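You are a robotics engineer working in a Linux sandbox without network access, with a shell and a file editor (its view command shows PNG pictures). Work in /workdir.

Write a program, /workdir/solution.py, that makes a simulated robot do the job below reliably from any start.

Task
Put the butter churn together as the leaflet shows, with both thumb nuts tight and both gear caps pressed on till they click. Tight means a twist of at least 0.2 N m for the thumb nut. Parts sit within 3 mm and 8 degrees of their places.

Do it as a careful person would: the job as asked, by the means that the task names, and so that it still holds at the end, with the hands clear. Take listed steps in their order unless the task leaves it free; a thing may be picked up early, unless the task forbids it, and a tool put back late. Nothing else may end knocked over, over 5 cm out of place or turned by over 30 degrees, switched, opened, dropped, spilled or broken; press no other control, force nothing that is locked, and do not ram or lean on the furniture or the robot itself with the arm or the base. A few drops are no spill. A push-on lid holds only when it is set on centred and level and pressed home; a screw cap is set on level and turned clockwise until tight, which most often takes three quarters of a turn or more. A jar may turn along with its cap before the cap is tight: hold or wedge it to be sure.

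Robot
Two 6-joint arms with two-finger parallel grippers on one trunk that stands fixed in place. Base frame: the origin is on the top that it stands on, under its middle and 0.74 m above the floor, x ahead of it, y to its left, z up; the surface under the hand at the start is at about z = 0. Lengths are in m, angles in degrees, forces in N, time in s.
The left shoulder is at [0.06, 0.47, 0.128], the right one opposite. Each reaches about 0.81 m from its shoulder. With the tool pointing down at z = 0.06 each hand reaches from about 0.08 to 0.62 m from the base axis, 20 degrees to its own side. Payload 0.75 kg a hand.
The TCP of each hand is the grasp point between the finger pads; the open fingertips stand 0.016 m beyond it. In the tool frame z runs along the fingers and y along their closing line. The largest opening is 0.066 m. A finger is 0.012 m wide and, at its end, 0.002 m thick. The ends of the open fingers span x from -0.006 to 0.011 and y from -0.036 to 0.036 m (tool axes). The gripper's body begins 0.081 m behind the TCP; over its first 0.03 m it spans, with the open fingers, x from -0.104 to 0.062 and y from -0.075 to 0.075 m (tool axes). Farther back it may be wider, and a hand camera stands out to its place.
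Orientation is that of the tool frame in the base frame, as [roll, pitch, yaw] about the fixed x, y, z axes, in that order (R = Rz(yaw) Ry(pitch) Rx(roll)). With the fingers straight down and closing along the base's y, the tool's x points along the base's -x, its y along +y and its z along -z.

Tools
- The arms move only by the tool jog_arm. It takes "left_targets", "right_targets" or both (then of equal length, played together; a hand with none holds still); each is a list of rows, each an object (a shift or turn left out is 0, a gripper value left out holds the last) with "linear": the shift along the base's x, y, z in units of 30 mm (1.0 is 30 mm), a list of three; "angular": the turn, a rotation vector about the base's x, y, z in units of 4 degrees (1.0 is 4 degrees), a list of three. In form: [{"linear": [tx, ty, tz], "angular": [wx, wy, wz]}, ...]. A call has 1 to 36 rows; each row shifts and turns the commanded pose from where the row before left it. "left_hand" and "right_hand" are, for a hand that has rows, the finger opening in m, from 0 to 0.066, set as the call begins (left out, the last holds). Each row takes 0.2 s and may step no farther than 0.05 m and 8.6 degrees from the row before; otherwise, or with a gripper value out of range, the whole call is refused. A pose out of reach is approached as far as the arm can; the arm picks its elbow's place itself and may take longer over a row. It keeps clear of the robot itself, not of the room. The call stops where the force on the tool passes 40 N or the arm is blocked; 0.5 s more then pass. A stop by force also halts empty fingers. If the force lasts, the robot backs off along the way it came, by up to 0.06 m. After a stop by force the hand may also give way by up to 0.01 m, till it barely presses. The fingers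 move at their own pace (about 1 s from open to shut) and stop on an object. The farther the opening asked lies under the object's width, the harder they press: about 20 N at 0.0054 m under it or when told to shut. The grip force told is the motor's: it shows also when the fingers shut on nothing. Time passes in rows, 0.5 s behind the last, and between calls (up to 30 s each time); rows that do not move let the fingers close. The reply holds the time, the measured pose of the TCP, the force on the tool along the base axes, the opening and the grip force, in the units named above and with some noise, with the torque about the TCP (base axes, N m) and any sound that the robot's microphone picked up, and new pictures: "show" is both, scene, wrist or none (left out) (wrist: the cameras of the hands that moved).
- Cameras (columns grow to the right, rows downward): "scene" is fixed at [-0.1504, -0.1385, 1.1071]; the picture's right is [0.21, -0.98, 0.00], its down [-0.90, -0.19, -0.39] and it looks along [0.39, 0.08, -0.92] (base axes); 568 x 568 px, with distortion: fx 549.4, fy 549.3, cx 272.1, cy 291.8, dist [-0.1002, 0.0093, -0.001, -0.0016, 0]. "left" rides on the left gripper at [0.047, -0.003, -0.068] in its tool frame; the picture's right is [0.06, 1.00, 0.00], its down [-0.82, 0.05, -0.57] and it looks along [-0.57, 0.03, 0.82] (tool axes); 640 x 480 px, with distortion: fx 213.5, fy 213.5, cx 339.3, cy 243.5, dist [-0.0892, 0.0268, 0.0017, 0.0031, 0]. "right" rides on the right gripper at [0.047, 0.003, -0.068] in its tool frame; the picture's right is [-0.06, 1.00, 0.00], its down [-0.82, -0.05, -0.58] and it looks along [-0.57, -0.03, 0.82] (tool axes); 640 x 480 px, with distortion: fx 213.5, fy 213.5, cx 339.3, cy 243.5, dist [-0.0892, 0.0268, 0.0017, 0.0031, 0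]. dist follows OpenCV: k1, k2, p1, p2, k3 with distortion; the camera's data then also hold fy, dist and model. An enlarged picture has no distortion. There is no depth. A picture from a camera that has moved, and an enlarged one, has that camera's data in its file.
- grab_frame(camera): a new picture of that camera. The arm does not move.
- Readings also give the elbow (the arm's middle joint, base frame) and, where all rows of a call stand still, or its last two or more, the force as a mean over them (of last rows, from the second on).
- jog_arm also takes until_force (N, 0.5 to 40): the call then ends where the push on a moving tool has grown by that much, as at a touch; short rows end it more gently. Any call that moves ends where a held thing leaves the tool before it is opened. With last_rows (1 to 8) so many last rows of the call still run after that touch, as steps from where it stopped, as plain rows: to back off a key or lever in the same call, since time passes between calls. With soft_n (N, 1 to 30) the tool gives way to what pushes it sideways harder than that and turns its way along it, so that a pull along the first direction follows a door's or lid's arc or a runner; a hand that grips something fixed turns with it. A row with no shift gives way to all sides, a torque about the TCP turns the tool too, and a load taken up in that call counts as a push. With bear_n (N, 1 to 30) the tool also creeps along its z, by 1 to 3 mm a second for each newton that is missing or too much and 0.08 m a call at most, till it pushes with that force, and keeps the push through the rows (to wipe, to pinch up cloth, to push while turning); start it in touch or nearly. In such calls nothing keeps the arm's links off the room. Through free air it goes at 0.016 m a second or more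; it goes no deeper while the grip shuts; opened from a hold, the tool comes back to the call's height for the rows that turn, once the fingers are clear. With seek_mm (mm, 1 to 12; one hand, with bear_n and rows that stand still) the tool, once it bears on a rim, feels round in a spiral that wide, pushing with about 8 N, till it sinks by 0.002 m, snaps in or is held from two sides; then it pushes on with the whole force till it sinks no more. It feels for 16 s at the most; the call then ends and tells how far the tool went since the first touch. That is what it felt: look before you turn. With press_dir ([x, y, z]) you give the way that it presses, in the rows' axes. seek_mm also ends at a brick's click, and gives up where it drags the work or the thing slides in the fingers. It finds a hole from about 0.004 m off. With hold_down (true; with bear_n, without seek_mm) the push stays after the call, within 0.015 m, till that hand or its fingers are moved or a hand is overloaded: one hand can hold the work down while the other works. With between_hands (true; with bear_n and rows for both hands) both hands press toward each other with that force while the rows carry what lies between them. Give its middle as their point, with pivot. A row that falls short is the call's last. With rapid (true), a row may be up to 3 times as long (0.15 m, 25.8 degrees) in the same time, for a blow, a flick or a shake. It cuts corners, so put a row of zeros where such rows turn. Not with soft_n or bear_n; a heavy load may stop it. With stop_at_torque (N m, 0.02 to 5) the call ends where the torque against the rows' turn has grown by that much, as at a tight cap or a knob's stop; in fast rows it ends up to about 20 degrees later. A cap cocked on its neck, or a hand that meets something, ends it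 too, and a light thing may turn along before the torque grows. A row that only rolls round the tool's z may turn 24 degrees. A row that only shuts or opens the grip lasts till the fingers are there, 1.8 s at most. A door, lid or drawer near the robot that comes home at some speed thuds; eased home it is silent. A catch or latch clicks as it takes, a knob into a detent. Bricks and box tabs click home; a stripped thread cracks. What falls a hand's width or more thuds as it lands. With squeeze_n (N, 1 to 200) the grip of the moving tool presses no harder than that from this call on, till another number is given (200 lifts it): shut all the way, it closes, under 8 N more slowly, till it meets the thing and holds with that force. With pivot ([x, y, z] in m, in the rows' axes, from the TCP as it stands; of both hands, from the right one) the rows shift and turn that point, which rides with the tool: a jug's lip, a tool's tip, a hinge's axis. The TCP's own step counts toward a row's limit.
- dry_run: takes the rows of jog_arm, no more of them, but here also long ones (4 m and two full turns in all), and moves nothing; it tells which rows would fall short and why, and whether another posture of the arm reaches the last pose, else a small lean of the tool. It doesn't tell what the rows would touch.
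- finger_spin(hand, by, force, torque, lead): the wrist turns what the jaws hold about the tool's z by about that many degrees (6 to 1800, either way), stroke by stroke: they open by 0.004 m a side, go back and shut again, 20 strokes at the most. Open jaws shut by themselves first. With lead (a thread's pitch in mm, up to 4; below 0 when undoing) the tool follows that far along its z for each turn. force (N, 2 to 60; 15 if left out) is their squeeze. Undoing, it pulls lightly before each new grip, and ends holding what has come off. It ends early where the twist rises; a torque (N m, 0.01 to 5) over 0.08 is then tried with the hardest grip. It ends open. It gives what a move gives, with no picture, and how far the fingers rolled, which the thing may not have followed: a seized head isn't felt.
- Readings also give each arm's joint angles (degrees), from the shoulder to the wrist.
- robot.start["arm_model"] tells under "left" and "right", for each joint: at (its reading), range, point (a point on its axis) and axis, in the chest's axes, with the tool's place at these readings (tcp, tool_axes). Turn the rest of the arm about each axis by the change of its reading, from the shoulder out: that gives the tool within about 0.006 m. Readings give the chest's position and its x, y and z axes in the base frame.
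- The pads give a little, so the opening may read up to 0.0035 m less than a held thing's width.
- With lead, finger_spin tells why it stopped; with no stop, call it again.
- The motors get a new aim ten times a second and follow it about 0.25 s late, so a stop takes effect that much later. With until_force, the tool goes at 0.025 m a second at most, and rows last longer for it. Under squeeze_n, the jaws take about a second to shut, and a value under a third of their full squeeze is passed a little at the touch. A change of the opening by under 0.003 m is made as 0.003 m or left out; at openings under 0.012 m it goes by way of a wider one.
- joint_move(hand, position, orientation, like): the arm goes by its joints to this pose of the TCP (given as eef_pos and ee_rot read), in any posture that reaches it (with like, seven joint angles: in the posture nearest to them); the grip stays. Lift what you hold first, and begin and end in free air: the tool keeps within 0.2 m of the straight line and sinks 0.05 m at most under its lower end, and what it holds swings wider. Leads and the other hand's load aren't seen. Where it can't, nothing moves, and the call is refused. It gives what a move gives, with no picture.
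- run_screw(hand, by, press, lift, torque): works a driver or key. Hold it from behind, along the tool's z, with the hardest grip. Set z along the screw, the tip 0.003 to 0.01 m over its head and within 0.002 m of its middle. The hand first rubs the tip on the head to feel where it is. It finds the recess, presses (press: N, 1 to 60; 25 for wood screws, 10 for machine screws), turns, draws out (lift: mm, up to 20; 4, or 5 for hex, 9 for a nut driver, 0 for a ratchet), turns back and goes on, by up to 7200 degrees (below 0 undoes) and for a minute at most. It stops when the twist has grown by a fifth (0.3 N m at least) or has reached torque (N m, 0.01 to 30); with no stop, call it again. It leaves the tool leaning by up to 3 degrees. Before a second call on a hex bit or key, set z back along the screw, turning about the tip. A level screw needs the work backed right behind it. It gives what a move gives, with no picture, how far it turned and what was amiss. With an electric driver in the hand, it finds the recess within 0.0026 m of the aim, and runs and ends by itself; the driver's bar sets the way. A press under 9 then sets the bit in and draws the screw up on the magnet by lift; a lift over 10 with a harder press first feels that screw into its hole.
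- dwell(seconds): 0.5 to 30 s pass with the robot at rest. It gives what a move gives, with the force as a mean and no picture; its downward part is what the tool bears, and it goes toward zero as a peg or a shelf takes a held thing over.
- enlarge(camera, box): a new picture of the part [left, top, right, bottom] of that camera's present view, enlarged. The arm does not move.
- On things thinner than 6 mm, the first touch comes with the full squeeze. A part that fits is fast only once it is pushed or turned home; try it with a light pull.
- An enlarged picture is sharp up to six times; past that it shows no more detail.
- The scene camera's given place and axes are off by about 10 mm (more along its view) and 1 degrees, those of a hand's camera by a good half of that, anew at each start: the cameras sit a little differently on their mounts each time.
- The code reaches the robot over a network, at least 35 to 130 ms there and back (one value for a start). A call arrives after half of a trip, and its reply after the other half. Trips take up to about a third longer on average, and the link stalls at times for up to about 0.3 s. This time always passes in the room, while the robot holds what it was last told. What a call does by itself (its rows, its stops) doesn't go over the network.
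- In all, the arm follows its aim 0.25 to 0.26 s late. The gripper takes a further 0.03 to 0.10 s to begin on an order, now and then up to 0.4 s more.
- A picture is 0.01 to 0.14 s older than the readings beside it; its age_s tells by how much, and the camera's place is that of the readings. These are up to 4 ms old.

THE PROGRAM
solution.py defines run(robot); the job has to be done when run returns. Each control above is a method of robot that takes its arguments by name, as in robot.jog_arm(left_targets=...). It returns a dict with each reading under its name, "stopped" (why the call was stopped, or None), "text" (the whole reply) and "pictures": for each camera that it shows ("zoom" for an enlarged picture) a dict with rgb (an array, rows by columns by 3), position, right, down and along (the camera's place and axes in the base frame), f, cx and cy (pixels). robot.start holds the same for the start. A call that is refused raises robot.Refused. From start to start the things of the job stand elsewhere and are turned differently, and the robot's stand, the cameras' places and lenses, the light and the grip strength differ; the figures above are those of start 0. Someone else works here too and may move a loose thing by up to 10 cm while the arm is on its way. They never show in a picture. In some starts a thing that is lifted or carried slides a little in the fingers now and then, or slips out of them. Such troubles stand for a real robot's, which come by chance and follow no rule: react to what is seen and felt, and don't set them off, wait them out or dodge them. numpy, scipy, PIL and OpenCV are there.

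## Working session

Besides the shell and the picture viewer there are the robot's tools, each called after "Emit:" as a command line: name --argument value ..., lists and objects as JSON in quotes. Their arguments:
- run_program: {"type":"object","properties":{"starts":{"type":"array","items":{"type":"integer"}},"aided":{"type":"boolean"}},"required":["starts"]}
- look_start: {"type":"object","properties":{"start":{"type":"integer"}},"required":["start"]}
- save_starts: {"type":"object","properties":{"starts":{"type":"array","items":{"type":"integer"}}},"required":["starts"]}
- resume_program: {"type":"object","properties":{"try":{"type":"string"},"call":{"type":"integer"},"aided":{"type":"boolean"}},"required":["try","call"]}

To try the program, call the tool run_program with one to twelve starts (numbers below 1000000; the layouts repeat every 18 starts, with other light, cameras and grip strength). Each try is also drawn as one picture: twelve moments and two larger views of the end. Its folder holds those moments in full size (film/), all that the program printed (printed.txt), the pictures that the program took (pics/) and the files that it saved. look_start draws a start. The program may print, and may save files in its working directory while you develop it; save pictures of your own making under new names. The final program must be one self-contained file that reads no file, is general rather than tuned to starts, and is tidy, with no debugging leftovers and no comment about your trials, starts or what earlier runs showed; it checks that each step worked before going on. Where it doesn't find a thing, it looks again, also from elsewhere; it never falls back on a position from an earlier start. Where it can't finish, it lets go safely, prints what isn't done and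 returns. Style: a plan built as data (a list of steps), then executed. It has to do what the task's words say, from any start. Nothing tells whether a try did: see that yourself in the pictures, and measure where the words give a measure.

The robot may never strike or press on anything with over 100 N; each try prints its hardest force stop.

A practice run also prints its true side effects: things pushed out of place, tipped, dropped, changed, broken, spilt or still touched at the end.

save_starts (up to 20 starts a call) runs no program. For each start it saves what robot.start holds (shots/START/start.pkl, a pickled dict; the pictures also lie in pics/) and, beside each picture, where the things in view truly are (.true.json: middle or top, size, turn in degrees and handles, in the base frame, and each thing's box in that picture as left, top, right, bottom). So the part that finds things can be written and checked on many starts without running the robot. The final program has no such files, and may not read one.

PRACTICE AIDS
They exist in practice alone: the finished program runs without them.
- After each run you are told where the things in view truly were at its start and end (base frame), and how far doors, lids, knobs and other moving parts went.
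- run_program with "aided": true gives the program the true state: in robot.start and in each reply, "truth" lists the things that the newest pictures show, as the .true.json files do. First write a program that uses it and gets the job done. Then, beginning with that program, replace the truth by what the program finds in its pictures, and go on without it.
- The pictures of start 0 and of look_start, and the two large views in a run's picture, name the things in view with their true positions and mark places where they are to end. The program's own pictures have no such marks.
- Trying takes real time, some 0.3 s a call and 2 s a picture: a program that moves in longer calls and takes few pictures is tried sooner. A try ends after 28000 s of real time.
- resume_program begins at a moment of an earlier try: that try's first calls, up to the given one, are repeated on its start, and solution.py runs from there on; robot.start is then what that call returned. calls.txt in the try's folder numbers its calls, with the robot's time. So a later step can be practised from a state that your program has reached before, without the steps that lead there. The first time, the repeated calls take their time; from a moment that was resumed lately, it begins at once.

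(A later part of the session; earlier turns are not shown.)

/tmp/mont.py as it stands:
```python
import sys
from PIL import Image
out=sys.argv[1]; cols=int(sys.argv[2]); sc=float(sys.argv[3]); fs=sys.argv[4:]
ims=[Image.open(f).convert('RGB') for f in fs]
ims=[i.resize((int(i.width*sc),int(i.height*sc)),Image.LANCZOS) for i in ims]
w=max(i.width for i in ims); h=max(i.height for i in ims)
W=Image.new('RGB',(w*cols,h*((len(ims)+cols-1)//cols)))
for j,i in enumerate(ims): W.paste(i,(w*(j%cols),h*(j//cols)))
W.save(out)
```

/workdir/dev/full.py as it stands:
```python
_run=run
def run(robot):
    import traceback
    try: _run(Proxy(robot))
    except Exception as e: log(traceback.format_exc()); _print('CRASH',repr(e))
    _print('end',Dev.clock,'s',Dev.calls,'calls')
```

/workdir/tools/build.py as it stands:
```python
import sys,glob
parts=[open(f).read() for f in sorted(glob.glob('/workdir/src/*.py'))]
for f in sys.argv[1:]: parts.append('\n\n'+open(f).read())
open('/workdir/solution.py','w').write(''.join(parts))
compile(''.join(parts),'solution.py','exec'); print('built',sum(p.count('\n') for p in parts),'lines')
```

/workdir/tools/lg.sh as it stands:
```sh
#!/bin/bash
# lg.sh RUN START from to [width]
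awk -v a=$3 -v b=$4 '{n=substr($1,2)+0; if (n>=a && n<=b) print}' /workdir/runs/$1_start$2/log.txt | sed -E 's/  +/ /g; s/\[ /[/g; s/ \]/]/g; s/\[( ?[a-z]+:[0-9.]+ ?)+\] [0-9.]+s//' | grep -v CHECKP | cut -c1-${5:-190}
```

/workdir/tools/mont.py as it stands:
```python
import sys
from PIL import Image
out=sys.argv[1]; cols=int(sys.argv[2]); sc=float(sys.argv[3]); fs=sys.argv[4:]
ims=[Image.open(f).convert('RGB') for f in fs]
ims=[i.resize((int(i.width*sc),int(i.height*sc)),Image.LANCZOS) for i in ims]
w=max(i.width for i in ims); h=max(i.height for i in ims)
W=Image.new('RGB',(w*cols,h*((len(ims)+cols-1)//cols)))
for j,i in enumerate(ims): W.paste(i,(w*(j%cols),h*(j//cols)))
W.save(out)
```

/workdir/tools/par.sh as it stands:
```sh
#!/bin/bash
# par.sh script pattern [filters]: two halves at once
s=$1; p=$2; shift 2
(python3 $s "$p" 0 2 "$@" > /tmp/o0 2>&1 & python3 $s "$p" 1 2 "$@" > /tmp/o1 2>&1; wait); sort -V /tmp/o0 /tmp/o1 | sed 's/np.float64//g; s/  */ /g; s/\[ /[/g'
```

```bash
cd /workdir; timeout 575 tools/par.sh tools/rectest.py true | sed 's/[()]//g' | awk '{print}' > /tmp/true.txt; wc -l /tmp/true.txt; grep -c ACCEPT /tmp/true.txt; grep -v ACCEPT /tmp/true.txt; awk '/ACCEPT/{for(i=1;i<=NF;i++) if($i=="ACCEPT"){ if ($(i+2)>15) print}}' /tmp/true.txt
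```

```text
80 /tmp/true.txt
76
26_start1 912 bushing was s 0.43 err 3 tilt 89 borne 1 -> refuse [0.15, 0.42, 0.3, 0.13] 16s
30_start20 1308 small gear was s 0.73 err 7 tilt 0 borne 1 -> refuse [0.45, 0.12, 0.18, 0.16] 6s
30_start23 287 paddle was s 0.39 err 8 tilt 1 borne 1 -> refuse [0.38, 0.32] 14s
034_start60 99 no state None
```

```bash
cd /workdir; python3 tools/mont.py /tmp/m.jpg 2 0.8 runs/034_start60/dbg/*_99_loose-shaft.jpg; tools/lg.sh 034 60 60 180 200 | grep -v "fit churn\|fit fitted\|fingers \(left\|right\)\|calib"
```

```text
[90 142s] fit find_stand stand s=0.51 n=2009 d= [0.3 0.7 -0.2 -0.1 0.1 -0.1] at [319.7 -5.6 -0.7] yaw -94 tilt 0.3
[90 142s] things stand [320. -6. 72.] | lid [393. -270. 33.] | wheel [214. -203. 37.] | r cap [348. 437. 8.] | r cap [478. 332. 8.] | pacer [208. 77. 8.] | b nut [341. -444. 8.] | gear [295. -324. 20.
[90 142s] STEP 0 stand the shaft in the jar's bearing
[92 142s] WAY shaft [290. 390. 17.] left cost 39.7 jaws 24 pick az 177 slant 14 slack 17 | end az -4 slant 75 slack 18 at [320. -6. 25.] 4.0s
[99 190s] loose shaft s=0.58 n=423 d= [-6. -2.7 -0.8 3.2 14.5 5.3] mid [293.2 383.8 33.9] yaw 1 tilt 74 TRUE [294. 383. 34.] foot 7 yaw 92 tilt 75 
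[110 190s] WAY shaft [293. 384. 34.] left cost 25.0 jaws 24 pick az -16 slant 42 slack 21 | end az 146 slant 40 slack 27 at [320. -6. 25.] 3.5s
[116 208s] approach 17.5 in 5: off [0. 0.1 18.] F [0.1 -0.1 1.3] rot [0.1 -0.1 0.2] open 24.7
[120 211s] sink -0.2 True in 4: off [0.2 -0.8 -1.5] F [0.3 -0.4 0.3] rot [-0. -0.2 -0.3] open 24.7 behind 0.8
[123 214s] load shaft s=0.65 n=77 d= [1.3 -1.5 -0. -0. -0.8 2.2] mid [294.2 383.3 34.5] yaw 3 tilt 74 open 6.8 grip 25.3 TRUE [294. 384. 34.] foot 7 yaw 92 tilt 74 
[131 230s] load shaft s=0.68 n=77 d= [0.1 -0.7 -0.2 -0.4 -0. 1.] mid [322.5 -0.4 152.2] yaw 178 tilt 1 open 6.8 grip 24.4 TRUE [321. 0. 151.] foot 86 yaw -95 tilt 1 
[137 237s] load shaft s=0.68 n=77 d= [0.1 -0. -0.1 -0. 0. 0.7] mid [321.6 -4. 153.5] yaw 178 tilt 1 open 6.8 grip 24.7 TRUE [320. -4. 153.] foot 87 yaw -96 tilt 2 
[143 242s] approach 24.0 in 6: off [0.5 -0.4 25.] F [0.2 -0.4 1.7] rot [0.3 0. -0.2] open 6.8
[148 246s] sink 16.0 True in 5: off [0.3 0.5 15.5] F [-0.7 -0.7 0.6] rot [-0.1 -0.1 0.1] open 6.8 behind 1.1
[153 250s] sink -1.5 True in 5: off [-0.1 -0.2 -1.4] F [-0.4 0. 1.3] rot [0. -0.1 -0.2] open 6.8 behind 0.9
[161 257s] INSPECT shaft height 1.2 miss [-0.2 -0.1 1.2] TRUE [324. -5. 91.] foot 26 yaw -97 tilt 0 TRUE [324. -6. 72.] foot 0 yaw -94 tilt 0
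[161 257s] ## done: stand the shaft in the jar's bearing
[161 257s] STEP 1 slide a paddle onto the shaft
[161 257s] WAY paddle [297. 189. 24.] left cost 13.4 jaws 40 pick az -5 slant 10 slack 35 | end az -55 slant 10 slack 18 at [322. -5. 67.] 0.4s
[167 275s] loose paddle s=0.65 n=332 d= [0.3 -1.7 1.5 0.5 -0.5 0.7] mid [297.9 188. 24.5] yaw 40 tilt 1 TRUE [301. 188. 23.] foot 12 yaw -140 tilt 0 
[167 275s] WAY paddle [298. 188. 24.] left cost 13.5 jaws 40 pick az -5 slant 10 slack 36 | end az -55 slant 10 slack 18 at [322. -5. 67.] 0.3s
[175 287s] approach 13.2 in 7: off [-0.7 -0.8 13.7] F [-0.8 0.1 0.3] rot [-0.3 0.2 0.3] open 39.9
[178 289s] sink -0.2 True in 3: off [-0.1 -1. -0.9] F [0.5 -0.8 1.4] rot [-0.2 -0. -0.4] open 39.9 behind 0.7
```

View /tmp/m.jpg

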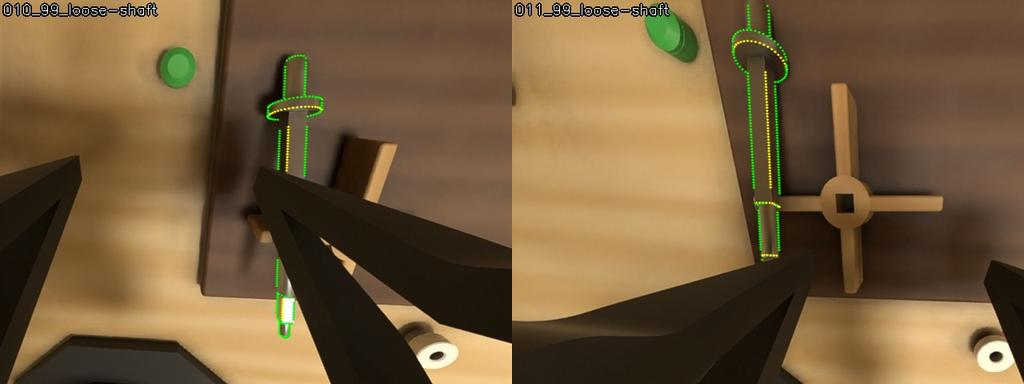

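```bash
cd /workdir; grep -n "setback" runs/034_start50/log.txt | cut -c1-60; n=$(grep "setback" runs/034_start50/log.txt | head -1 | sed 's/^\[\([0-9]*\).*/\1/'); tools/lg.sh 034 50 $((n-22)) $((n+30)) 210 | grep -v "fit churn\|fit fitted"; for s in 46 47 48 49 50 52 53 59 60; do echo "start $s: $(grep -c WIGGLE runs/034_start$s/log.txt) wiggles, heights $(grep INSPECT runs/034_start$s/log.txt | sed -E 's/.*height (\S+) .*/\1/' | tr '\n' ' ')"; done
```

```text
71:[272 350s] ## setback (slide the other paddle onto the sh
[253 328s] loose paddle s=0.72 n=342 d= [-0.8 0.4 0.8 2.1 -0.3 0.1] mid [261.7 86.9 24.1] yaw 2 tilt 1 TRUE [260. 86. 23.] foot 12 yaw -88 tilt 0 
[253 328s] WAY paddle [262. 87. 24.] right cost 11.1 jaws 40 pick az 47 slant 21 slack 17 | end az 43 slant 20 slack 25 at [321. -240. 85.] 0.3s
[269 348s] approach 13.3 in 15: off [0.2 -0.8 15.] F [-0.3 -1.9 -0.8] rot [0. -0. -0.] open 40.0
[272 350s] sink -0.2 False in 3: off [0.3 1.8 12.8] F [1.3 -0.1 0.5] rot [0.8 -0.2 -0.1] open 40.0 behind 12.5
[272 350s] ## setback (slide the other paddle onto the shaft): the fingers met something beside the paddle
[274 353s] STEP 3 slide the other paddle onto the shaft
[274 353s] WAY paddle [262. 87. 24.] right cost 13.4 jaws 40 pick az -133 slant 11 slack 11 | end az 43 slant 10 slack 35 at [321. -240. 85.] 0.4s
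[279 366s] loose paddle s=0.79 n=289 d= [0.3 0.8 0.5 -0.1 0.2 0.] mid [262. 87.8 23.7] yaw 2 tilt 0 TRUE [260. 86. 23.] foot 12 yaw -88 tilt 0 
[279 366s] WAY paddle [262. 88. 24.] right cost 13.6 jaws 40 pick az -133 slant 10 slack 11 | end az 43 slant 10 slack 35 at [321. -240. 85.] 0.4s
[286 376s] approach 13.1 in 6: off [-0.4 -0.1 14.4] F [0.3 -0.3 -0.9] rot [-0.2 0.2 0.1] open 40.0
[291 380s] sink -0.2 True in 5: off [-2.2 0.5 -0.7] F [0.2 0. 1.] rot [0.3 -0.1 0.2] open 40.0 behind 4.8
[294 382s] load paddle s=0.82 n=115 d= [-3.2 -1.8 1. -0. -0. -0.] mid [258.3 85.3 24.4] yaw 2 tilt 0 open 24.4 grip 33.6 TRUE [256. 83. 23.] foot 12 yaw -88 tilt 0 
[297 392s] load paddle s=0.73 n=116 d= [-0. -0.1 0. -0. -0.1 0.] mid [323.1 -232. 207.] yaw 179 tilt 4 open 24.2 grip 32.6 TRUE [321. -233. 206.] foot 191 yaw 89 tilt 4 
start 46: 0 wiggles, heights 0.8 -0.3 0.5 0.2 -0.4 5.2 5.3 -1.2 5.8 0.4 -0.0 0.1 -0.7 1.6 0.1 1.5 1.6 0.6 
start 47: 0 wiggles, heights 0.6 -0.1 0.2 0.2 -0.2 6.2 6.2 0.5 5.5 -0.5 -0.5 0.6 -0.8 0.3 0.2 1.7 0.8 1.1 
start 48: 0 wiggles, heights 0.5 -0.3 0.3 0.1 0.3 6.0 6.0 -0.0 5.4 -0.3 0.3 0.3 -1.1 1.5 0.4 1.5 0.1 
start 49: 0 wiggles, heights -0.2 -0.2 0.4 0.0 -0.1 5.5 5.5 0.0 6.2 0.8 2.5 1.6 -0.4 1.4 0.7 1.6 0.1 
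start 50: 0 wiggles, heights 0.7 -0.7 1.5 -0.1 0.7 6.6 0.5 5.7 -0.3 3.3 0.3 -0.8 0.4 0.3 0.4 0.1 
start 52: 0 wiggles, heights 0.8 -0.3 0.4 0.2 -0.1 6.5 6.6 0.8 6.2 0.3 0.7 0.2 -0.4 1.4 0.0 1.4 1.3 0.2 
start 53: 0 wiggles, heights 0.1 -0.3 0.1 -0.2 -0.2 5.2 5.3 -1.2 6.5 0.4 0.3 0.1 -0.6 0.3 0.3 1.7 0.1 
start 59: 0 wiggles, heights 0.4 -0.1 0.3 0.3 -0.2 5.4 5.4 -0.3 6.4 0.5 0.2 0.0 -1.0 0.3 0.3 1.2 0.1 
start 60: 0 wiggles, heights 1.2 0.1 0.2 0.3 -0.5 6.5 6.5 0.4 6.2 0.4 0.7 0.4 -0.6 1.4 0.2 0.4 0.2 
```

```bash
cd /workdir; python3 tools/build.py dev/harness.py dev/watch.py dev/full.py; timeout 500 python3 tools/mock.py 3 > /tmp/mock.txt 2>&1; grep -c "^done" /tmp/mock.txt; grep "Trace\|Error" /tmp/mock.txt
```

```text
built 2622 lines
13
```

Emit:
run_program --starts '[51,54,55,56,57,58,61,62,63,69]' --aided true

```text
start 51: the program ran to its end; ended at 2172 s after 1692 calls; force stops 0; side effects: none; picture: runs/035_start51/film.png
truly, at the start (base frame, m): churn stand middle [0.274, -0.056, 0.072], turned -85.0 degrees; dasher shaft middle [0.358, 0.305, 0.081], turned -91.0 degrees; churn paddle middle [0.222, 0.285, 0.023], turned -91.0 degrees; churn paddle middle [0.097, 0.145, 0.011], turned 40.0 degrees; paddle spacer middle [0.312, 0.184, 0.019], turned 34.0 degrees; churn lid middle [0.404, -0.379, 0.031], turned -10.0 degrees; shaft bushing middle [0.262, 0.098, 0.02], turned -84.0 degrees; small gear middle [0.29, -0.239, 0.018], turned -5.0 degrees; crank wheel middle [0.209, -0.498, 0.023], turned -119.0 degrees; gear cap middle [0.389, 0.237, 0.019], turned 62.0 degrees; thumb nut middle [0.261, -0.329, 0.019], turned 75.0 degrees; gear cap middle [0.381, 0.078, 0.008], turned 178.0 degrees; thumb nut middle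 [0.396, -0.207, 0.019], turned 107.0 degrees; dasher board middle [0.282, 0.221, 0.018], turned -91.0 degrees; churn leaflet middle [0.575, -0.052, 0.133], turned -91.0 degrees; lid board middle [0.308, -0.315, 0.006], turned -90.0 degrees
truly, at the end (base frame, m): churn stand middle [0.272, -0.057, 0.072], turned -85.0 degrees; dasher shaft middle [0.272, -0.057, 0.091], turned -171.0 degrees; churn paddle middle [0.272, -0.057, 0.097], turned 9.0 degrees; churn paddle middle [0.272, -0.057, 0.061], turned -174.0 degrees; churn lid middle [0.273, -0.057, 0.137], turned -85.0 degrees; shaft bushing middle [0.272, -0.057, 0.126], turned -82.0 degrees; small gear middle [0.272, -0.057, 0.14], turned 3.0 degrees; crank wheel middle [0.327, -0.052, 0.158], turned -86.0 degrees; gear cap middle [0.272, -0.057, 0.155], turned -44.0 degrees; thumb nut middle [0.278, -0.134, 0.133], turned 85.0 degrees; gear cap middle [0.327, -0.052, 0.155], turned -165.0 degrees; thumb nut middle [0.266, 0.021, 0.133], turned 155.0 degrees; napkin middle [0.333, 0.61, 0.022], its own corners [[0.331, 0.504, 0.001], [0.273, 0.572, 0.001], [0.399, 0.689, 0.001], [0.357, 0.615, 0.043]], 23% lying open; blue t-shirt middle [0.288, -0.666, 0.028], its own corners (two of the hem, then the upper outer ends) [[0.225, -0.648, 0.002], [0.254, -0.735, 0.002], [0.284, -0.762, 0.001], [0.244, -0.584, 0.001]], the middle of its top edge [0.388, -0.687, 0.002], 20% lying open; sachet middle [0.088, -0.67, 0.011], turned -90.0 degrees; lid board middle [0.308, -0.315, 0.006], turned -90.0 degrees
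573s setback (set a thumb nut onto the left post): a part slipped out of the right hand
1422s setback (set the small gear onto the shaft): a part slipped out of the right hand
1622s setback (set the crank wheel onto the lid's axle): the right arm did not get where it was going
1783s setback (set a gear cap onto the shaft): there is no place to look from
end 2171.7 s 1692 calls

start 54: the program ran to its end; ended at 1644 s after 1396 calls; force stops 0; side effects: none; picture: runs/035_start54/film.png
truly, at the start (base frame, m): churn stand middle [0.27, 0.002, 0.072], turned -81.0 degrees; dasher shaft middle [0.363, 0.37, 0.081], turned -90.0 degrees; churn paddle middle [0.228, 0.348, 0.023], turned -90.0 degrees; churn paddle middle [0.243, 0.194, 0.023], turned -140.0 degrees; paddle spacer middle [0.148, 0.175, 0.007], turned 23.0 degrees; churn lid middle [0.373, -0.265, 0.031], turned -90.0 degrees; shaft bushing middle [0.149, 0.253, 0.008], turned -172.0 degrees; small gear middle [0.287, -0.478, 0.006], turned -157.0 degrees; crank wheel middle [0.126, -0.208, 0.029], turned 130.0 degrees; gear cap middle [0.405, 0.142, 0.007], turned -63.0 degrees; thumb nut middle [0.107, -0.344, 0.007], turned 23.0 degrees; gear cap middle [0.395, 0.432, 0.007], turned 152.0 degrees; thumb nut middle [0.232, -0.181, 0.019], turned -153.0 degrees; churn leaflet middle [0.558, 0.012, 0.133], turned -90.0 degrees; dasher board middle [0.288, 0.285, 0.018], turned -90.0 degrees; lid board middle [0.308, -0.265, 0.006], turned -90.0 degrees
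truly, at the end (base frame, m): churn stand middle [0.27, 0.004, 0.072], turned -82.0 degrees; dasher shaft middle [0.27, 0.004, 0.091], turned -172.0 degrees; churn paddle middle [0.27, 0.004, 0.097], turned -85.0 degrees; churn paddle middle [0.27, 0.004, 0.061], turned -172.0 degrees; paddle spacer middle [0.27, 0.004, 0.079], turned -27.0 degrees; churn lid middle [0.27, 0.003, 0.137], turned -82.0 degrees; shaft bushing middle [0.27, 0.003, 0.126], turned -74.0 degrees; small gear middle [0.27, 0.004, 0.14], turned 7.0 degrees; crank wheel middle [0.325, 0.011, 0.158], turned -83.0 degrees; gear cap middle [0.27, 0.004, 0.155], turned -42.0 degrees; thumb nut middle [0.281, -0.074, 0.133], turned 169.0 degrees; gear cap middle [0.324, 0.011, 0.155], turned 10.0 degrees; thumb nut middle [0.259, 0.081, 0.133], turned -93.0 degrees; blue t-shirt middle [0.288, -0.616, 0.028], its own corners (two of the hem, then the upper outer ends) [[0.225, -0.598, 0.002], [0.254, -0.685, 0.002], [0.284, -0.712, 0.001], [0.244, -0.534, 0.001]], the middle of its top edge [0.388, -0.637, 0.002], 20% lying open; napkin middle [0.333, 0.66, 0.022], its own corners [[0.332, 0.554, 0.001], [0.273, 0.622, 0.001], [0.4, 0.739, 0.001], [0.357, 0.665, 0.043]], 23% lying open; sachet middle [0.088, -0.62, 0.011], turned -90.0 degrees
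end 1644.1 s 1396 calls

start 55: the program ran to its end; ended at 1202 s after 940 calls; force stops 0; side effects: none; picture: runs/035_start55/film.png
truly, at the start (base frame, m): churn stand middle [0.325, -0.051, 0.072], turned -86.0 degrees; dasher shaft middle [0.413, 0.32, 0.081], turned -90.0 degrees; churn paddle middle [0.278, 0.298, 0.023], turned -90.0 degrees; churn paddle middle [0.205, 0.177, 0.02], turned 67.0 degrees; paddle spacer middle [0.328, 0.094, 0.012], turned 2.0 degrees; churn lid middle [0.419, -0.336, 0.031], turned -89.0 degrees; shaft bushing middle [0.387, 0.246, 0.02], turned 159.0 degrees; small gear middle [0.451, -0.054, 0.006], turned 40.0 degrees; crank wheel middle [0.219, -0.491, 0.031], turned -148.0 degrees; gear cap middle [0.477, 0.396, 0.007], turned 162.0 degrees; thumb nut middle [0.34, -0.215, 0.019], turned 81.0 degrees; gear cap middle [0.452, 0.269, 0.019], turned 93.0 degrees; thumb nut middle [0.36, -0.484, 0.007], turned 39.0 degrees; dasher board middle [0.338, 0.235, 0.018], turned -90.0 degrees; churn leaflet middle [0.621, -0.059, 0.133], turned -92.0 degrees; lid board middle [0.355, -0.338, 0.006], turned -89.0 degrees
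truly, at the end (base frame, m): churn stand middle [0.325, -0.051, 0.072], turned -86.0 degrees; dasher shaft middle [0.325, -0.052, 0.091], turned -174.0 degrees; churn paddle middle [0.274, 0.316, 0.023], turned -89.0 degrees; churn paddle middle [0.325, -0.052, 0.061], turned 96.0 degrees; paddle spacer middle [0.324, -0.052, 0.079], turned 112.0 degrees; churn lid middle [0.419, -0.336, 0.031], turned -89.0 degrees; shaft bushing middle [0.386, 0.247, 0.02], turned 159.0 degrees; small gear middle [0.451, -0.054, 0.006], turned 40.0 degrees; crank wheel middle [0.219, -0.491, 0.031], turned -148.0 degrees; gear cap middle [0.477, 0.396, 0.007], turned 162.0 degrees; thumb nut middle [0.34, -0.215, 0.019], turned 81.0 degrees; gear cap middle [0.451, 0.271, 0.019], turned 93.0 degrees; thumb nut middle [0.36, -0.484, 0.007], turned 39.0 degrees; blue t-shirt middle [0.338, -0.666, 0.028], its own corners (two of the hem, then the upper outer ends) [[0.275, -0.648, 0.002], [0.304, -0.735, 0.002], [0.334, -0.762, 0.001], [0.294, -0.584, 0.001]], the middle of its top edge [0.438, -0.687, 0.002], 20% lying open; napkin middle [0.383, 0.61, 0.022], its own corners [[0.382, 0.504, 0.001], [0.323, 0.572, 0.001], [0.45, 0.689, 0.001], [0.407, 0.615, 0.043]], 23% lying open; sachet middle [0.138, -0.67, 0.011], turned -90.0 degrees
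174s setback (slide a paddle onto the shaft): the paddle sits askew in the fingers
230s setback (slide a paddle onto the shaft): the paddle has tipped in the fingers
477s setback (slide the other paddle onto the shaft): the paddle has tipped in the fingers
534s setback (slide the other paddle onto the shaft): the paddle has tipped in the fingers
589s setback (slide the other paddle onto the shaft): the paddle has tipped in the fingers
652s setback (slide the other paddle onto the shaft): the paddle has tipped in the fingers
718s setback (slide the other paddle onto the shaft): the paddle has tipped in the fingers
782s setback (slide the other paddle onto the shaft): the paddle has tipped in the fingers
850s setback (slide the other paddle onto the shaft): the paddle has tipped in the fingers
921s setback (slide the other paddle onto the shaft): the paddle has tipped in the fingers
982s setback (slide the other paddle onto the shaft): the paddle has tipped in the fingers
1045s setback (slide the other paddle onto the shaft): the paddle has tipped in the fingers
1105s setback (slide the other paddle onto the shaft): the paddle has tipped in the fingers
1172s setback (slide the other paddle onto the shaft): the paddle has tipped in the fingers
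1202s not done: slide the other paddle onto the shaft
end 1201.5 s 940 calls

start 56: the program ran to its end; ended at 1109 s after 845 calls; force stops 0; side effects: none; picture: runs/035_start56/film.png
truly, at the start (base frame, m): churn stand middle [0.325, -0.052, 0.072], turned -80.0 degrees; dasher shaft middle [0.388, 0.329, 0.081], turned -86.0 degrees; churn paddle middle [0.255, 0.298, 0.023], turned -86.0 degrees; churn paddle middle [0.223, 0.167, 0.023], turned 169.0 degrees; paddle spacer middle [0.34, 0.283, 0.019], turned -43.0 degrees; churn lid middle [0.423, -0.315, 0.031], turned -90.0 degrees; shaft bushing middle [0.369, 0.193, 0.02], turned 130.0 degrees; small gear middle [0.234, -0.5, 0.006], turned -171.0 degrees; crank wheel middle [0.242, -0.251, 0.035], turned -112.0 degrees; gear cap middle [0.429, 0.148, 0.019], turned 97.0 degrees; thumb nut middle [0.166, -0.151, 0.007], turned 124.0 degrees; gear cap middle [0.472, 0.355, 0.008], turned -92.0 degrees; thumb nut middle [0.207, -0.435, 0.01], turned -135.0 degrees; dasher board middle [0.319, 0.24, 0.018], turned -86.0 degrees; lid board middle [0.358, -0.315, 0.006], turned -90.0 degrees; churn leaflet middle [0.626, -0.017, 0.133], turned -91.0 degrees
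truly, at the end (base frame, m): churn stand middle [0.325, -0.052, 0.072], turned -80.0 degrees; dasher shaft middle [0.325, -0.053, 0.091], turned -80.0 degrees; churn paddle middle [0.23, 0.304, 0.023], turned -87.0 degrees; churn paddle middle [0.325, -0.052, 0.061], turned -169.0 degrees; paddle spacer middle [0.326, -0.052, 0.079], turned -156.0 degrees; churn lid middle [0.423, -0.315, 0.031], turned -90.0 degrees; shaft bushing middle [0.369, 0.193, 0.02], turned 130.0 degrees; small gear middle [0.234, -0.5, 0.006], turned -171.0 degrees; crank wheel middle [0.242, -0.251, 0.035], turned -112.0 degrees; gear cap middle [0.429, 0.148, 0.019], turned 97.0 degrees; thumb nut middle [0.166, -0.151, 0.007], turned 124.0 degrees; gear cap middle [0.472, 0.355, 0.008], turned -92.0 degrees; thumb nut middle [0.207, -0.435, 0.01], turned -135.0 degrees; blue t-shirt middle [0.338, -0.666, 0.028], its own corners (two of the hem, then the upper outer ends) [[0.275, -0.648, 0.002], [0.304, -0.735, 0.002], [0.334, -0.762, 0.001], [0.294, -0.584, 0.001]], the middle of its top edge [0.438, -0.687, 0.002], 20% lying open; napkin middle [0.383, 0.61, 0.022], its own corners [[0.381, 0.504, 0.001], [0.323, 0.572, 0.001], [0.449, 0.689, 0.001], [0.407, 0.615, 0.043]], 23% lying open; sachet middle [0.138, -0.67, 0.011], turned -90.0 degrees
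166s setback (slide a paddle onto the shaft): the paddle is not where it was seen
449s setback (slide the other paddle onto the shaft): the paddle has tipped in the fingers
511s setback (slide the other paddle onto the shaft): the paddle has tipped in the fingers
570s setback (slide the other paddle onto the shaft): the paddle has tipped in the fingers
623s setback (slide the other paddle onto the shaft): the paddle has tipped in the fingers
685s setback (slide the other paddle onto the shaft): the paddle has tipped in the fingers
748s setback (slide the other paddle onto the shaft): the paddle has tipped in the fingers
762s setback (slide the other paddle onto the shaft): a part slipped out of the left hand
870s setback (slide the other paddle onto the shaft): the paddle has tipped in the fingers
937s setback (slide the other paddle onto the shaft): the paddle has tipped in the fingers
999s setback (slide the other paddle onto the shaft): the paddle has tipped in the fingers
1053s setback (slide the other paddle onto the shaft): the paddle has tipped in the fingers
1103s setback (slide the other paddle onto the shaft): a part slipped out of the left hand
1109s not done: slide the other paddle onto the shaft
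end 1108.6 s 845 calls

start 57: the program ran to its end; ended at 1862 s after 1387 calls; force stops 0; side effects: none; picture: runs/035_start57/film.png
truly, at the start (base frame, m): churn stand middle [0.332, -0.002, 0.072], turned -94.0 degrees; dasher shaft middle [0.407, 0.367, 0.081], turned -93.0 degrees; churn paddle middle [0.271, 0.351, 0.023], turned -93.0 degrees; churn paddle middle [0.197, 0.21, 0.022], turned 96.0 degrees; paddle spacer middle [0.321, 0.241, 0.019], turned 100.0 degrees; churn lid middle [0.425, -0.364, 0.031], turned 111.0 degrees; shaft bushing middle [0.364, 0.194, 0.02], turned -93.0 degrees; small gear middle [0.252, -0.287, 0.018], turned 141.0 degrees; crank wheel middle [0.147, -0.244, 0.029], turned -115.0 degrees; gear cap middle [0.459, 0.338, 0.007], turned 91.0 degrees; thumb nut middle [0.256, -0.221, 0.019], turned -105.0 degrees; gear cap middle [0.376, 0.459, 0.008], turned 171.0 degrees; thumb nut middle [0.301, -0.431, 0.01], turned -166.0 degrees; dasher board middle [0.328, 0.285, 0.018], turned -93.0 degrees; lid board middle [0.333, -0.286, 0.006], turned -84.0 degrees; churn leaflet middle [0.605, 0.016, 0.133], turned -88.0 degrees
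truly, at the end (base frame, m): churn stand middle [0.331, 0.001, 0.072], turned -95.0 degrees; churn paddle middle [0.331, 0.001, 0.061], turned 85.0 degrees; churn lid middle [0.331, 0.0, 0.137], turned -95.0 degrees; shaft bushing middle [0.331, 0.0, 0.126], turned -88.0 degrees; small gear middle [0.332, 0.001, 0.14], turned 175.0 degrees; crank wheel middle [0.386, -0.005, 0.158], turned -96.0 degrees; gear cap middle [0.331, 0.001, 0.155], turned 28.0 degrees; thumb nut middle [0.339, 0.078, 0.133], turned 29.0 degrees; gear cap middle [0.386, -0.005, 0.155], turned -151.0 degrees; thumb nut middle [0.324, -0.077, 0.133], turned 167.0 degrees; blue t-shirt middle [0.338, -0.616, 0.028], its own corners (two of the hem, then the upper outer ends) [[0.275, -0.598, 0.002], [0.304, -0.685, 0.002], [0.334, -0.712, 0.001], [0.294, -0.534, 0.001]], the middle of its top edge [0.438, -0.637, 0.002], 20% lying open; sachet middle [0.138, -0.62, 0.011], turned -90.0 degrees; napkin middle [0.383, 0.66, 0.022], its own corners [[0.381, 0.554, 0.001], [0.323, 0.622, 0.001], [0.449, 0.739, 0.001], [0.407, 0.665, 0.043]], 23% lying open; lid board middle [0.333, -0.286, 0.006], turned -84.0 degrees; dasher board middle [0.323, 0.286, 0.018], turned -92.0 degrees
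186s setback (slide a paddle onto the shaft): a part slipped out of the left hand
1408s setback (set the crank wheel onto the lid's axle): a part slipped out of the right hand
end 1861.5 s 1387 calls

start 58: the program ran to its end; ended at 1688 s after 1258 calls; force stops 0; side effects: none; picture: runs/035_start58/film.png
truly, at the start (base frame, m): churn stand middle [0.318, -0.14, 0.072], turned -90.0 degrees; dasher shaft middle [0.401, 0.234, 0.081], turned -85.0 degrees; churn paddle middle [0.269, 0.199, 0.023], turned -85.0 degrees; churn paddle middle [0.17, 0.056, 0.011], turned 62.0 degrees; paddle spacer middle [0.2, -0.037, 0.007], turned 8.0 degrees; churn lid middle [0.423, -0.415, 0.031], turned -90.0 degrees; shaft bushing middle [0.348, 0.245, 0.02], turned 37.0 degrees; small gear middle [0.385, -0.574, 0.006], turned 126.0 degrees; crank wheel middle [0.275, -0.306, 0.035], turned -96.0 degrees; gear cap middle [0.403, 0.187, 0.019], turned -126.0 degrees; thumb nut middle [0.209, -0.487, 0.012], turned 111.0 degrees; gear cap middle [0.448, -0.059, 0.007], turned -178.0 degrees; thumb nut middle [0.318, -0.407, 0.019], turned -49.0 degrees; dasher board middle [0.335, 0.142, 0.018], turned -85.0 degrees; churn leaflet middle [0.626, -0.165, 0.133], turned -90.0 degrees; lid board middle [0.358, -0.415, 0.006], turned -90.0 degrees
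truly, at the end (base frame, m): churn stand middle [0.313, -0.142, 0.072], turned -88.0 degrees; dasher shaft middle [0.314, -0.142, 0.091], turned -175.0 degrees; churn paddle middle [0.313, -0.143, 0.097], turned -175.0 degrees; churn paddle middle [0.314, -0.142, 0.061], turned 4.0 degrees; paddle spacer middle [0.313, -0.142, 0.079], turned -77.0 degrees; churn lid middle [0.314, -0.142, 0.137], turned -88.0 degrees; shaft bushing middle [0.314, -0.142, 0.126], turned -33.0 degrees; small gear middle [0.314, -0.142, 0.14], turned -87.0 degrees; crank wheel middle [0.369, -0.14, 0.158], turned -88.0 degrees; gear cap middle [0.369, -0.14, 0.155], turned -168.0 degrees; thumb nut middle [0.316, -0.22, 0.133], turned 44.0 degrees; gear cap middle [0.314, -0.142, 0.155], turned 157.0 degrees; thumb nut middle [0.31, -0.064, 0.133], turned -84.0 degrees; napkin middle [0.383, 0.51, 0.022], its own corners [[0.382, 0.404, 0.001], [0.323, 0.472, 0.001], [0.449, 0.589, 0.001], [0.407, 0.515, 0.043]], 23% lying open; lid board middle [0.358, -0.415, 0.006], turned -90.0 degrees; blue t-shirt middle [0.338, -0.766, 0.028], its own corners (two of the hem, then the upper outer ends) [[0.275, -0.748, 0.002], [0.304, -0.835, 0.002], [0.334, -0.862, 0.001], [0.294, -0.684, 0.001]], the middle of its top edge [0.438, -0.787, 0.002], 20% lying open
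end 1687.7 s 1258 calls

start 61: the program ran to its end; ended at 2053 s after 1501 calls; force stops 0; side effects: none; picture: runs/035_start61/film.png
truly, at the start (base frame, m): churn stand middle [0.313, -0.148, 0.072], turned -91.0 degrees; dasher shaft middle [0.413, 0.22, 0.081], turned -90.0 degrees; churn paddle middle [0.278, 0.198, 0.023], turned -90.0 degrees; churn paddle middle [0.338, 0.041, 0.023], turned 177.0 degrees; paddle spacer middle [0.187, 0.193, 0.007], turned 43.0 degrees; churn lid middle [0.457, -0.492, 0.031], turned -115.0 degrees; shaft bushing middle [0.372, 0.179, 0.02], turned -21.0 degrees; small gear middle [0.195, -0.597, 0.006], turned -81.0 degrees; crank wheel middle [0.281, -0.429, 0.035], turned -17.0 degrees; gear cap middle [0.483, -0.071, 0.007], turned 122.0 degrees; thumb nut middle [0.315, -0.277, 0.013], turned -127.0 degrees; gear cap middle [0.482, -0.035, 0.007], turned 163.0 degrees; thumb nut middle [0.186, -0.318, 0.007], turned 76.0 degrees; dasher board middle [0.338, 0.135, 0.018], turned -90.0 degrees; churn leaflet middle [0.618, -0.135, 0.133], turned -90.0 degrees; lid board middle [0.358, -0.415, 0.006], turned -90.0 degrees
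truly, at the end (base frame, m): churn stand middle [0.307, -0.149, 0.072], turned -93.0 degrees; dasher shaft middle [0.307, -0.149, 0.091], turned -91.0 degrees; churn paddle middle [0.307, -0.148, 0.097], turned -92.0 degrees; churn paddle middle [0.307, -0.149, 0.061], turned 179.0 degrees; paddle spacer middle [0.307, -0.149, 0.079], turned -25.0 degrees; churn lid middle [0.307, -0.148, 0.137], turned -93.0 degrees; shaft bushing middle [0.307, -0.148, 0.126], turned -89.0 degrees; small gear middle [0.307, -0.148, 0.14], turned -2.0 degrees; crank wheel middle [0.362, -0.151, 0.158], turned -93.0 degrees; gear cap middle [0.307, -0.149, 0.155], turned 122.0 degrees; thumb nut middle [0.311, -0.071, 0.133], turned 43.0 degrees; gear cap middle [0.362, -0.151, 0.155], turned -155.0 degrees; thumb nut middle [0.303, -0.227, 0.133], turned 93.0 degrees; napkin middle [0.383, 0.51, 0.022], its own corners [[0.382, 0.404, 0.001], [0.323, 0.472, 0.001], [0.449, 0.589, 0.001], [0.407, 0.515, 0.043]], 23% lying open; lid board middle [0.358, -0.415, 0.006], turned -90.0 degrees; blue t-shirt middle [0.338, -0.766, 0.028], its own corners (two of the hem, then the upper outer ends) [[0.275, -0.748, 0.002], [0.304, -0.835, 0.002], [0.334, -0.862, 0.001], [0.294, -0.684, 0.001]], the middle of its top edge [0.438, -0.787, 0.002], 20% lying open
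284s setback (slide the spacer onto the shaft): the fingers met something beside the spacer
1468s setback (slide the bushing into the lid): the bushing is not where it was seen
end 2052.8 s 1501 calls

start 62: the program ran to its end; ended at 1832 s after 1283 calls; force stops 0; side effects: none; picture: runs/035_start62/film.png
truly, at the start (base frame, m): churn stand middle [0.318, -0.04, 0.072], turned -90.0 degrees; dasher shaft middle [0.399, 0.33, 0.081], turned -92.0 degrees; churn paddle middle [0.263, 0.314, 0.023], turned -92.0 degrees; churn paddle middle [0.258, 0.188, 0.023], turned -92.0 degrees; paddle spacer middle [0.205, 0.07, 0.007], turned 173.0 degrees; churn lid middle [0.445, -0.346, 0.031], turned 178.0 degrees; shaft bushing middle [0.185, 0.18, 0.008], turned 7.0 degrees; small gear middle [0.085, -0.289, 0.006], turned -67.0 degrees; crank wheel middle [0.193, -0.22, 0.031], turned 154.0 degrees; gear cap middle [0.451, 0.192, 0.007], turned 149.0 degrees; thumb nut middle [0.363, -0.167, 0.007], turned 97.0 degrees; gear cap middle [0.419, 0.04, 0.007], turned 156.0 degrees; thumb nut middle [0.18, -0.118, 0.007], turned -13.0 degrees; churn leaflet middle [0.608, -0.011, 0.133], turned -91.0 degrees; lid board middle [0.358, -0.315, 0.006], turned -90.0 degrees; dasher board middle [0.32, 0.248, 0.018], turned -92.0 degrees
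truly, at the end (base frame, m): churn stand middle [0.32, -0.04, 0.072], turned -92.0 degrees; dasher shaft middle [0.321, -0.041, 0.091], turned -177.0 degrees; churn paddle middle [0.321, -0.04, 0.097], turned -90.0 degrees; churn paddle middle [0.321, -0.041, 0.061], turned -88.0 degrees; paddle spacer middle [0.32, -0.04, 0.079], turned -169.0 degrees; churn lid middle [0.322, -0.04, 0.137], turned -93.0 degrees; shaft bushing middle [0.321, -0.041, 0.126], turned -29.0 degrees; small gear middle [0.321, -0.041, 0.14], turned -92.0 degrees; crank wheel middle [0.377, -0.043, 0.158], turned -93.0 degrees; gear cap middle [0.377, -0.043, 0.155], turned 83.0 degrees; thumb nut middle [0.324, 0.037, 0.133], turned 61.0 degrees; gear cap middle [0.321, -0.041, 0.155], turned -146.0 degrees; thumb nut middle [0.317, -0.118, 0.133], turned 50.0 degrees; blue t-shirt middle [0.338, -0.666, 0.028], its own corners (two of the hem, then the upper outer ends) [[0.275, -0.648, 0.002], [0.304, -0.735, 0.002], [0.334, -0.762, 0.001], [0.294, -0.584, 0.001]], the middle of its top edge [0.438, -0.687, 0.002], 20% lying open; sachet middle [0.138, -0.67, 0.011], turned -90.0 degrees; napkin middle [0.383, 0.61, 0.022], its own corners [[0.381, 0.504, 0.001], [0.323, 0.572, 0.001], [0.449, 0.689, 0.001], [0.407, 0.615, 0.043]], 23% lying open
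838s setback (set the other thumb nut onto the right post): the thumb nut is not where it was seen
end 1831.7 s 1283 calls

start 63: the program ran to its end; ended at 1609 s after 1298 calls; force stops 0; side effects: none; picture: runs/035_start63/film.png
truly, at the start (base frame, m): churn stand middle [0.318, -0.04, 0.072], turned -90.0 degrees; dasher shaft middle [0.413, 0.32, 0.081], turned -90.0 degrees; churn paddle middle [0.278, 0.298, 0.023], turned -90.0 degrees; churn paddle middle [0.291, 0.147, 0.023], turned -95.0 degrees; paddle spacer middle [0.203, 0.1, 0.007], turned 159.0 degrees; churn lid middle [0.424, -0.293, 0.031], turned -86.0 degrees; shaft bushing middle [0.37, 0.274, 0.02], turned -142.0 degrees; small gear middle [0.297, -0.192, 0.018], turned -108.0 degrees; crank wheel middle [0.153, -0.307, 0.023], turned 50.0 degrees; gear cap middle [0.474, 0.252, 0.007], turned -101.0 degrees; thumb nut middle [0.224, -0.497, 0.007], turned 25.0 degrees; gear cap middle [0.471, 0.311, 0.007], turned -147.0 degrees; thumb nut middle [0.309, -0.29, 0.019], turned 95.0 degrees; dasher board middle [0.338, 0.235, 0.018], turned -90.0 degrees; lid board middle [0.358, -0.315, 0.006], turned -90.0 degrees; churn leaflet middle [0.621, -0.022, 0.133], turned -87.0 degrees
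truly, at the end (base frame, m): churn stand middle [0.315, -0.036, 0.072], turned -93.0 degrees; dasher shaft middle [0.315, -0.036, 0.091], turned -91.0 degrees; churn paddle middle [0.315, -0.037, 0.097], turned -91.0 degrees; churn paddle middle [0.315, -0.036, 0.061], turned -91.0 degrees; paddle spacer middle [0.315, -0.036, 0.079], turned 168.0 degrees; churn lid middle [0.315, -0.037, 0.137], turned -93.0 degrees; shaft bushing middle [0.315, -0.037, 0.126], turned 161.0 degrees; small gear middle [0.315, -0.036, 0.14], turned -91.0 degrees; crank wheel middle [0.37, -0.04, 0.158], turned -95.0 degrees; gear cap middle [0.315, -0.036, 0.155], turned -163.0 degrees; thumb nut middle [0.311, -0.114, 0.133], turned 95.0 degrees; gear cap middle [0.37, -0.04, 0.155], turned -60.0 degrees; thumb nut middle [0.318, 0.042, 0.133], turned -59.0 degrees; blue t-shirt middle [0.338, -0.666, 0.028], its own corners (two of the hem, then the upper outer ends) [[0.275, -0.648, 0.002], [0.304, -0.735, 0.002], [0.334, -0.762, 0.001], [0.294, -0.584, 0.001]], the middle of its top edge [0.438, -0.687, 0.002], 20% lying open; napkin middle [0.383, 0.61, 0.022], its own corners [[0.382, 0.504, 0.001], [0.323, 0.572, 0.001], [0.45, 0.689, 0.001], [0.407, 0.615, 0.043]], 23% lying open; sachet middle [0.138, -0.67, 0.011], turned -90.0 degrees
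316s setback (slide the other paddle onto the shaft): the paddle is not where it was seen
end 1609.5 s 1298 calls

start 69: the program ran to its end; ended at 1802 s after 1356 calls; force stops 0; side effects: none; picture: runs/035_start69/film.png
truly, at the start (base frame, m): churn stand middle [0.274, -0.056, 0.072], turned -85.0 degrees; dasher shaft middle [0.358, 0.305, 0.081], turned -91.0 degrees; churn paddle middle [0.222, 0.285, 0.023], turned -91.0 degrees; churn paddle middle [0.097, 0.145, 0.011], turned 40.0 degrees; paddle spacer middle [0.312, 0.184, 0.019], turned 34.0 degrees; churn lid middle [0.404, -0.379, 0.031], turned -10.0 degrees; shaft bushing middle [0.262, 0.098, 0.02], turned -84.0 degrees; small gear middle [0.29, -0.239, 0.018], turned -5.0 degrees; crank wheel middle [0.209, -0.498, 0.023], turned -119.0 degrees; gear cap middle [0.389, 0.237, 0.019], turned 62.0 degrees; thumb nut middle [0.261, -0.329, 0.019], turned 75.0 degrees; gear cap middle [0.381, 0.078, 0.008], turned 177.0 degrees; thumb nut middle [0.396, -0.207, 0.019], turned 107.0 degrees; dasher board middle [0.282, 0.221, 0.018], turned -91.0 degrees; churn leaflet middle [0.575, -0.052, 0.133], turned -91.0 degrees; lid board middle [0.308, -0.315, 0.006], turned -90.0 degrees
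truly, at the end (base frame, m): churn stand middle [0.278, -0.06, 0.072], turned -88.0 degrees; churn paddle middle [0.278, -0.06, 0.097], turned 3.0 degrees; churn paddle middle [0.278, -0.06, 0.061], turned -177.0 degrees; paddle spacer middle [0.279, -0.059, 0.079], turned -58.0 degrees; churn lid middle [0.279, -0.061, 0.137], turned -88.0 degrees; shaft bushing middle [0.278, -0.06, 0.126], turned -116.0 degrees; small gear middle [0.278, -0.06, 0.14], turned 90.0 degrees; crank wheel middle [0.334, -0.059, 0.158], turned -88.0 degrees; gear cap middle [0.334, -0.059, 0.155], turned -27.0 degrees; thumb nut middle [0.281, -0.138, 0.133], turned 85.0 degrees; gear cap middle [0.278, -0.06, 0.155], turned -34.0 degrees; thumb nut middle [0.275, 0.018, 0.133], turned 113.0 degrees; blue t-shirt middle [0.288, -0.666, 0.028], its own corners (two of the hem, then the upper outer ends) [[0.225, -0.648, 0.002], [0.254, -0.735, 0.002], [0.284, -0.762, 0.001], [0.244, -0.584, 0.001]], the middle of its top edge [0.388, -0.687, 0.002], 20% lying open; napkin middle [0.333, 0.61, 0.022], its own corners [[0.332, 0.504, 0.001], [0.273, 0.572, 0.001], [0.4, 0.689, 0.001], [0.357, 0.615, 0.043]], 23% lying open; sachet middle [0.088, -0.67, 0.011], turned -90.0 degrees; lid board middle [0.308, -0.315, 0.006], turned -90.0 degrees
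1481s setback (set a gear cap onto the shaft): a part slipped out of the left hand
end 1802.4 s 1356 calls
```

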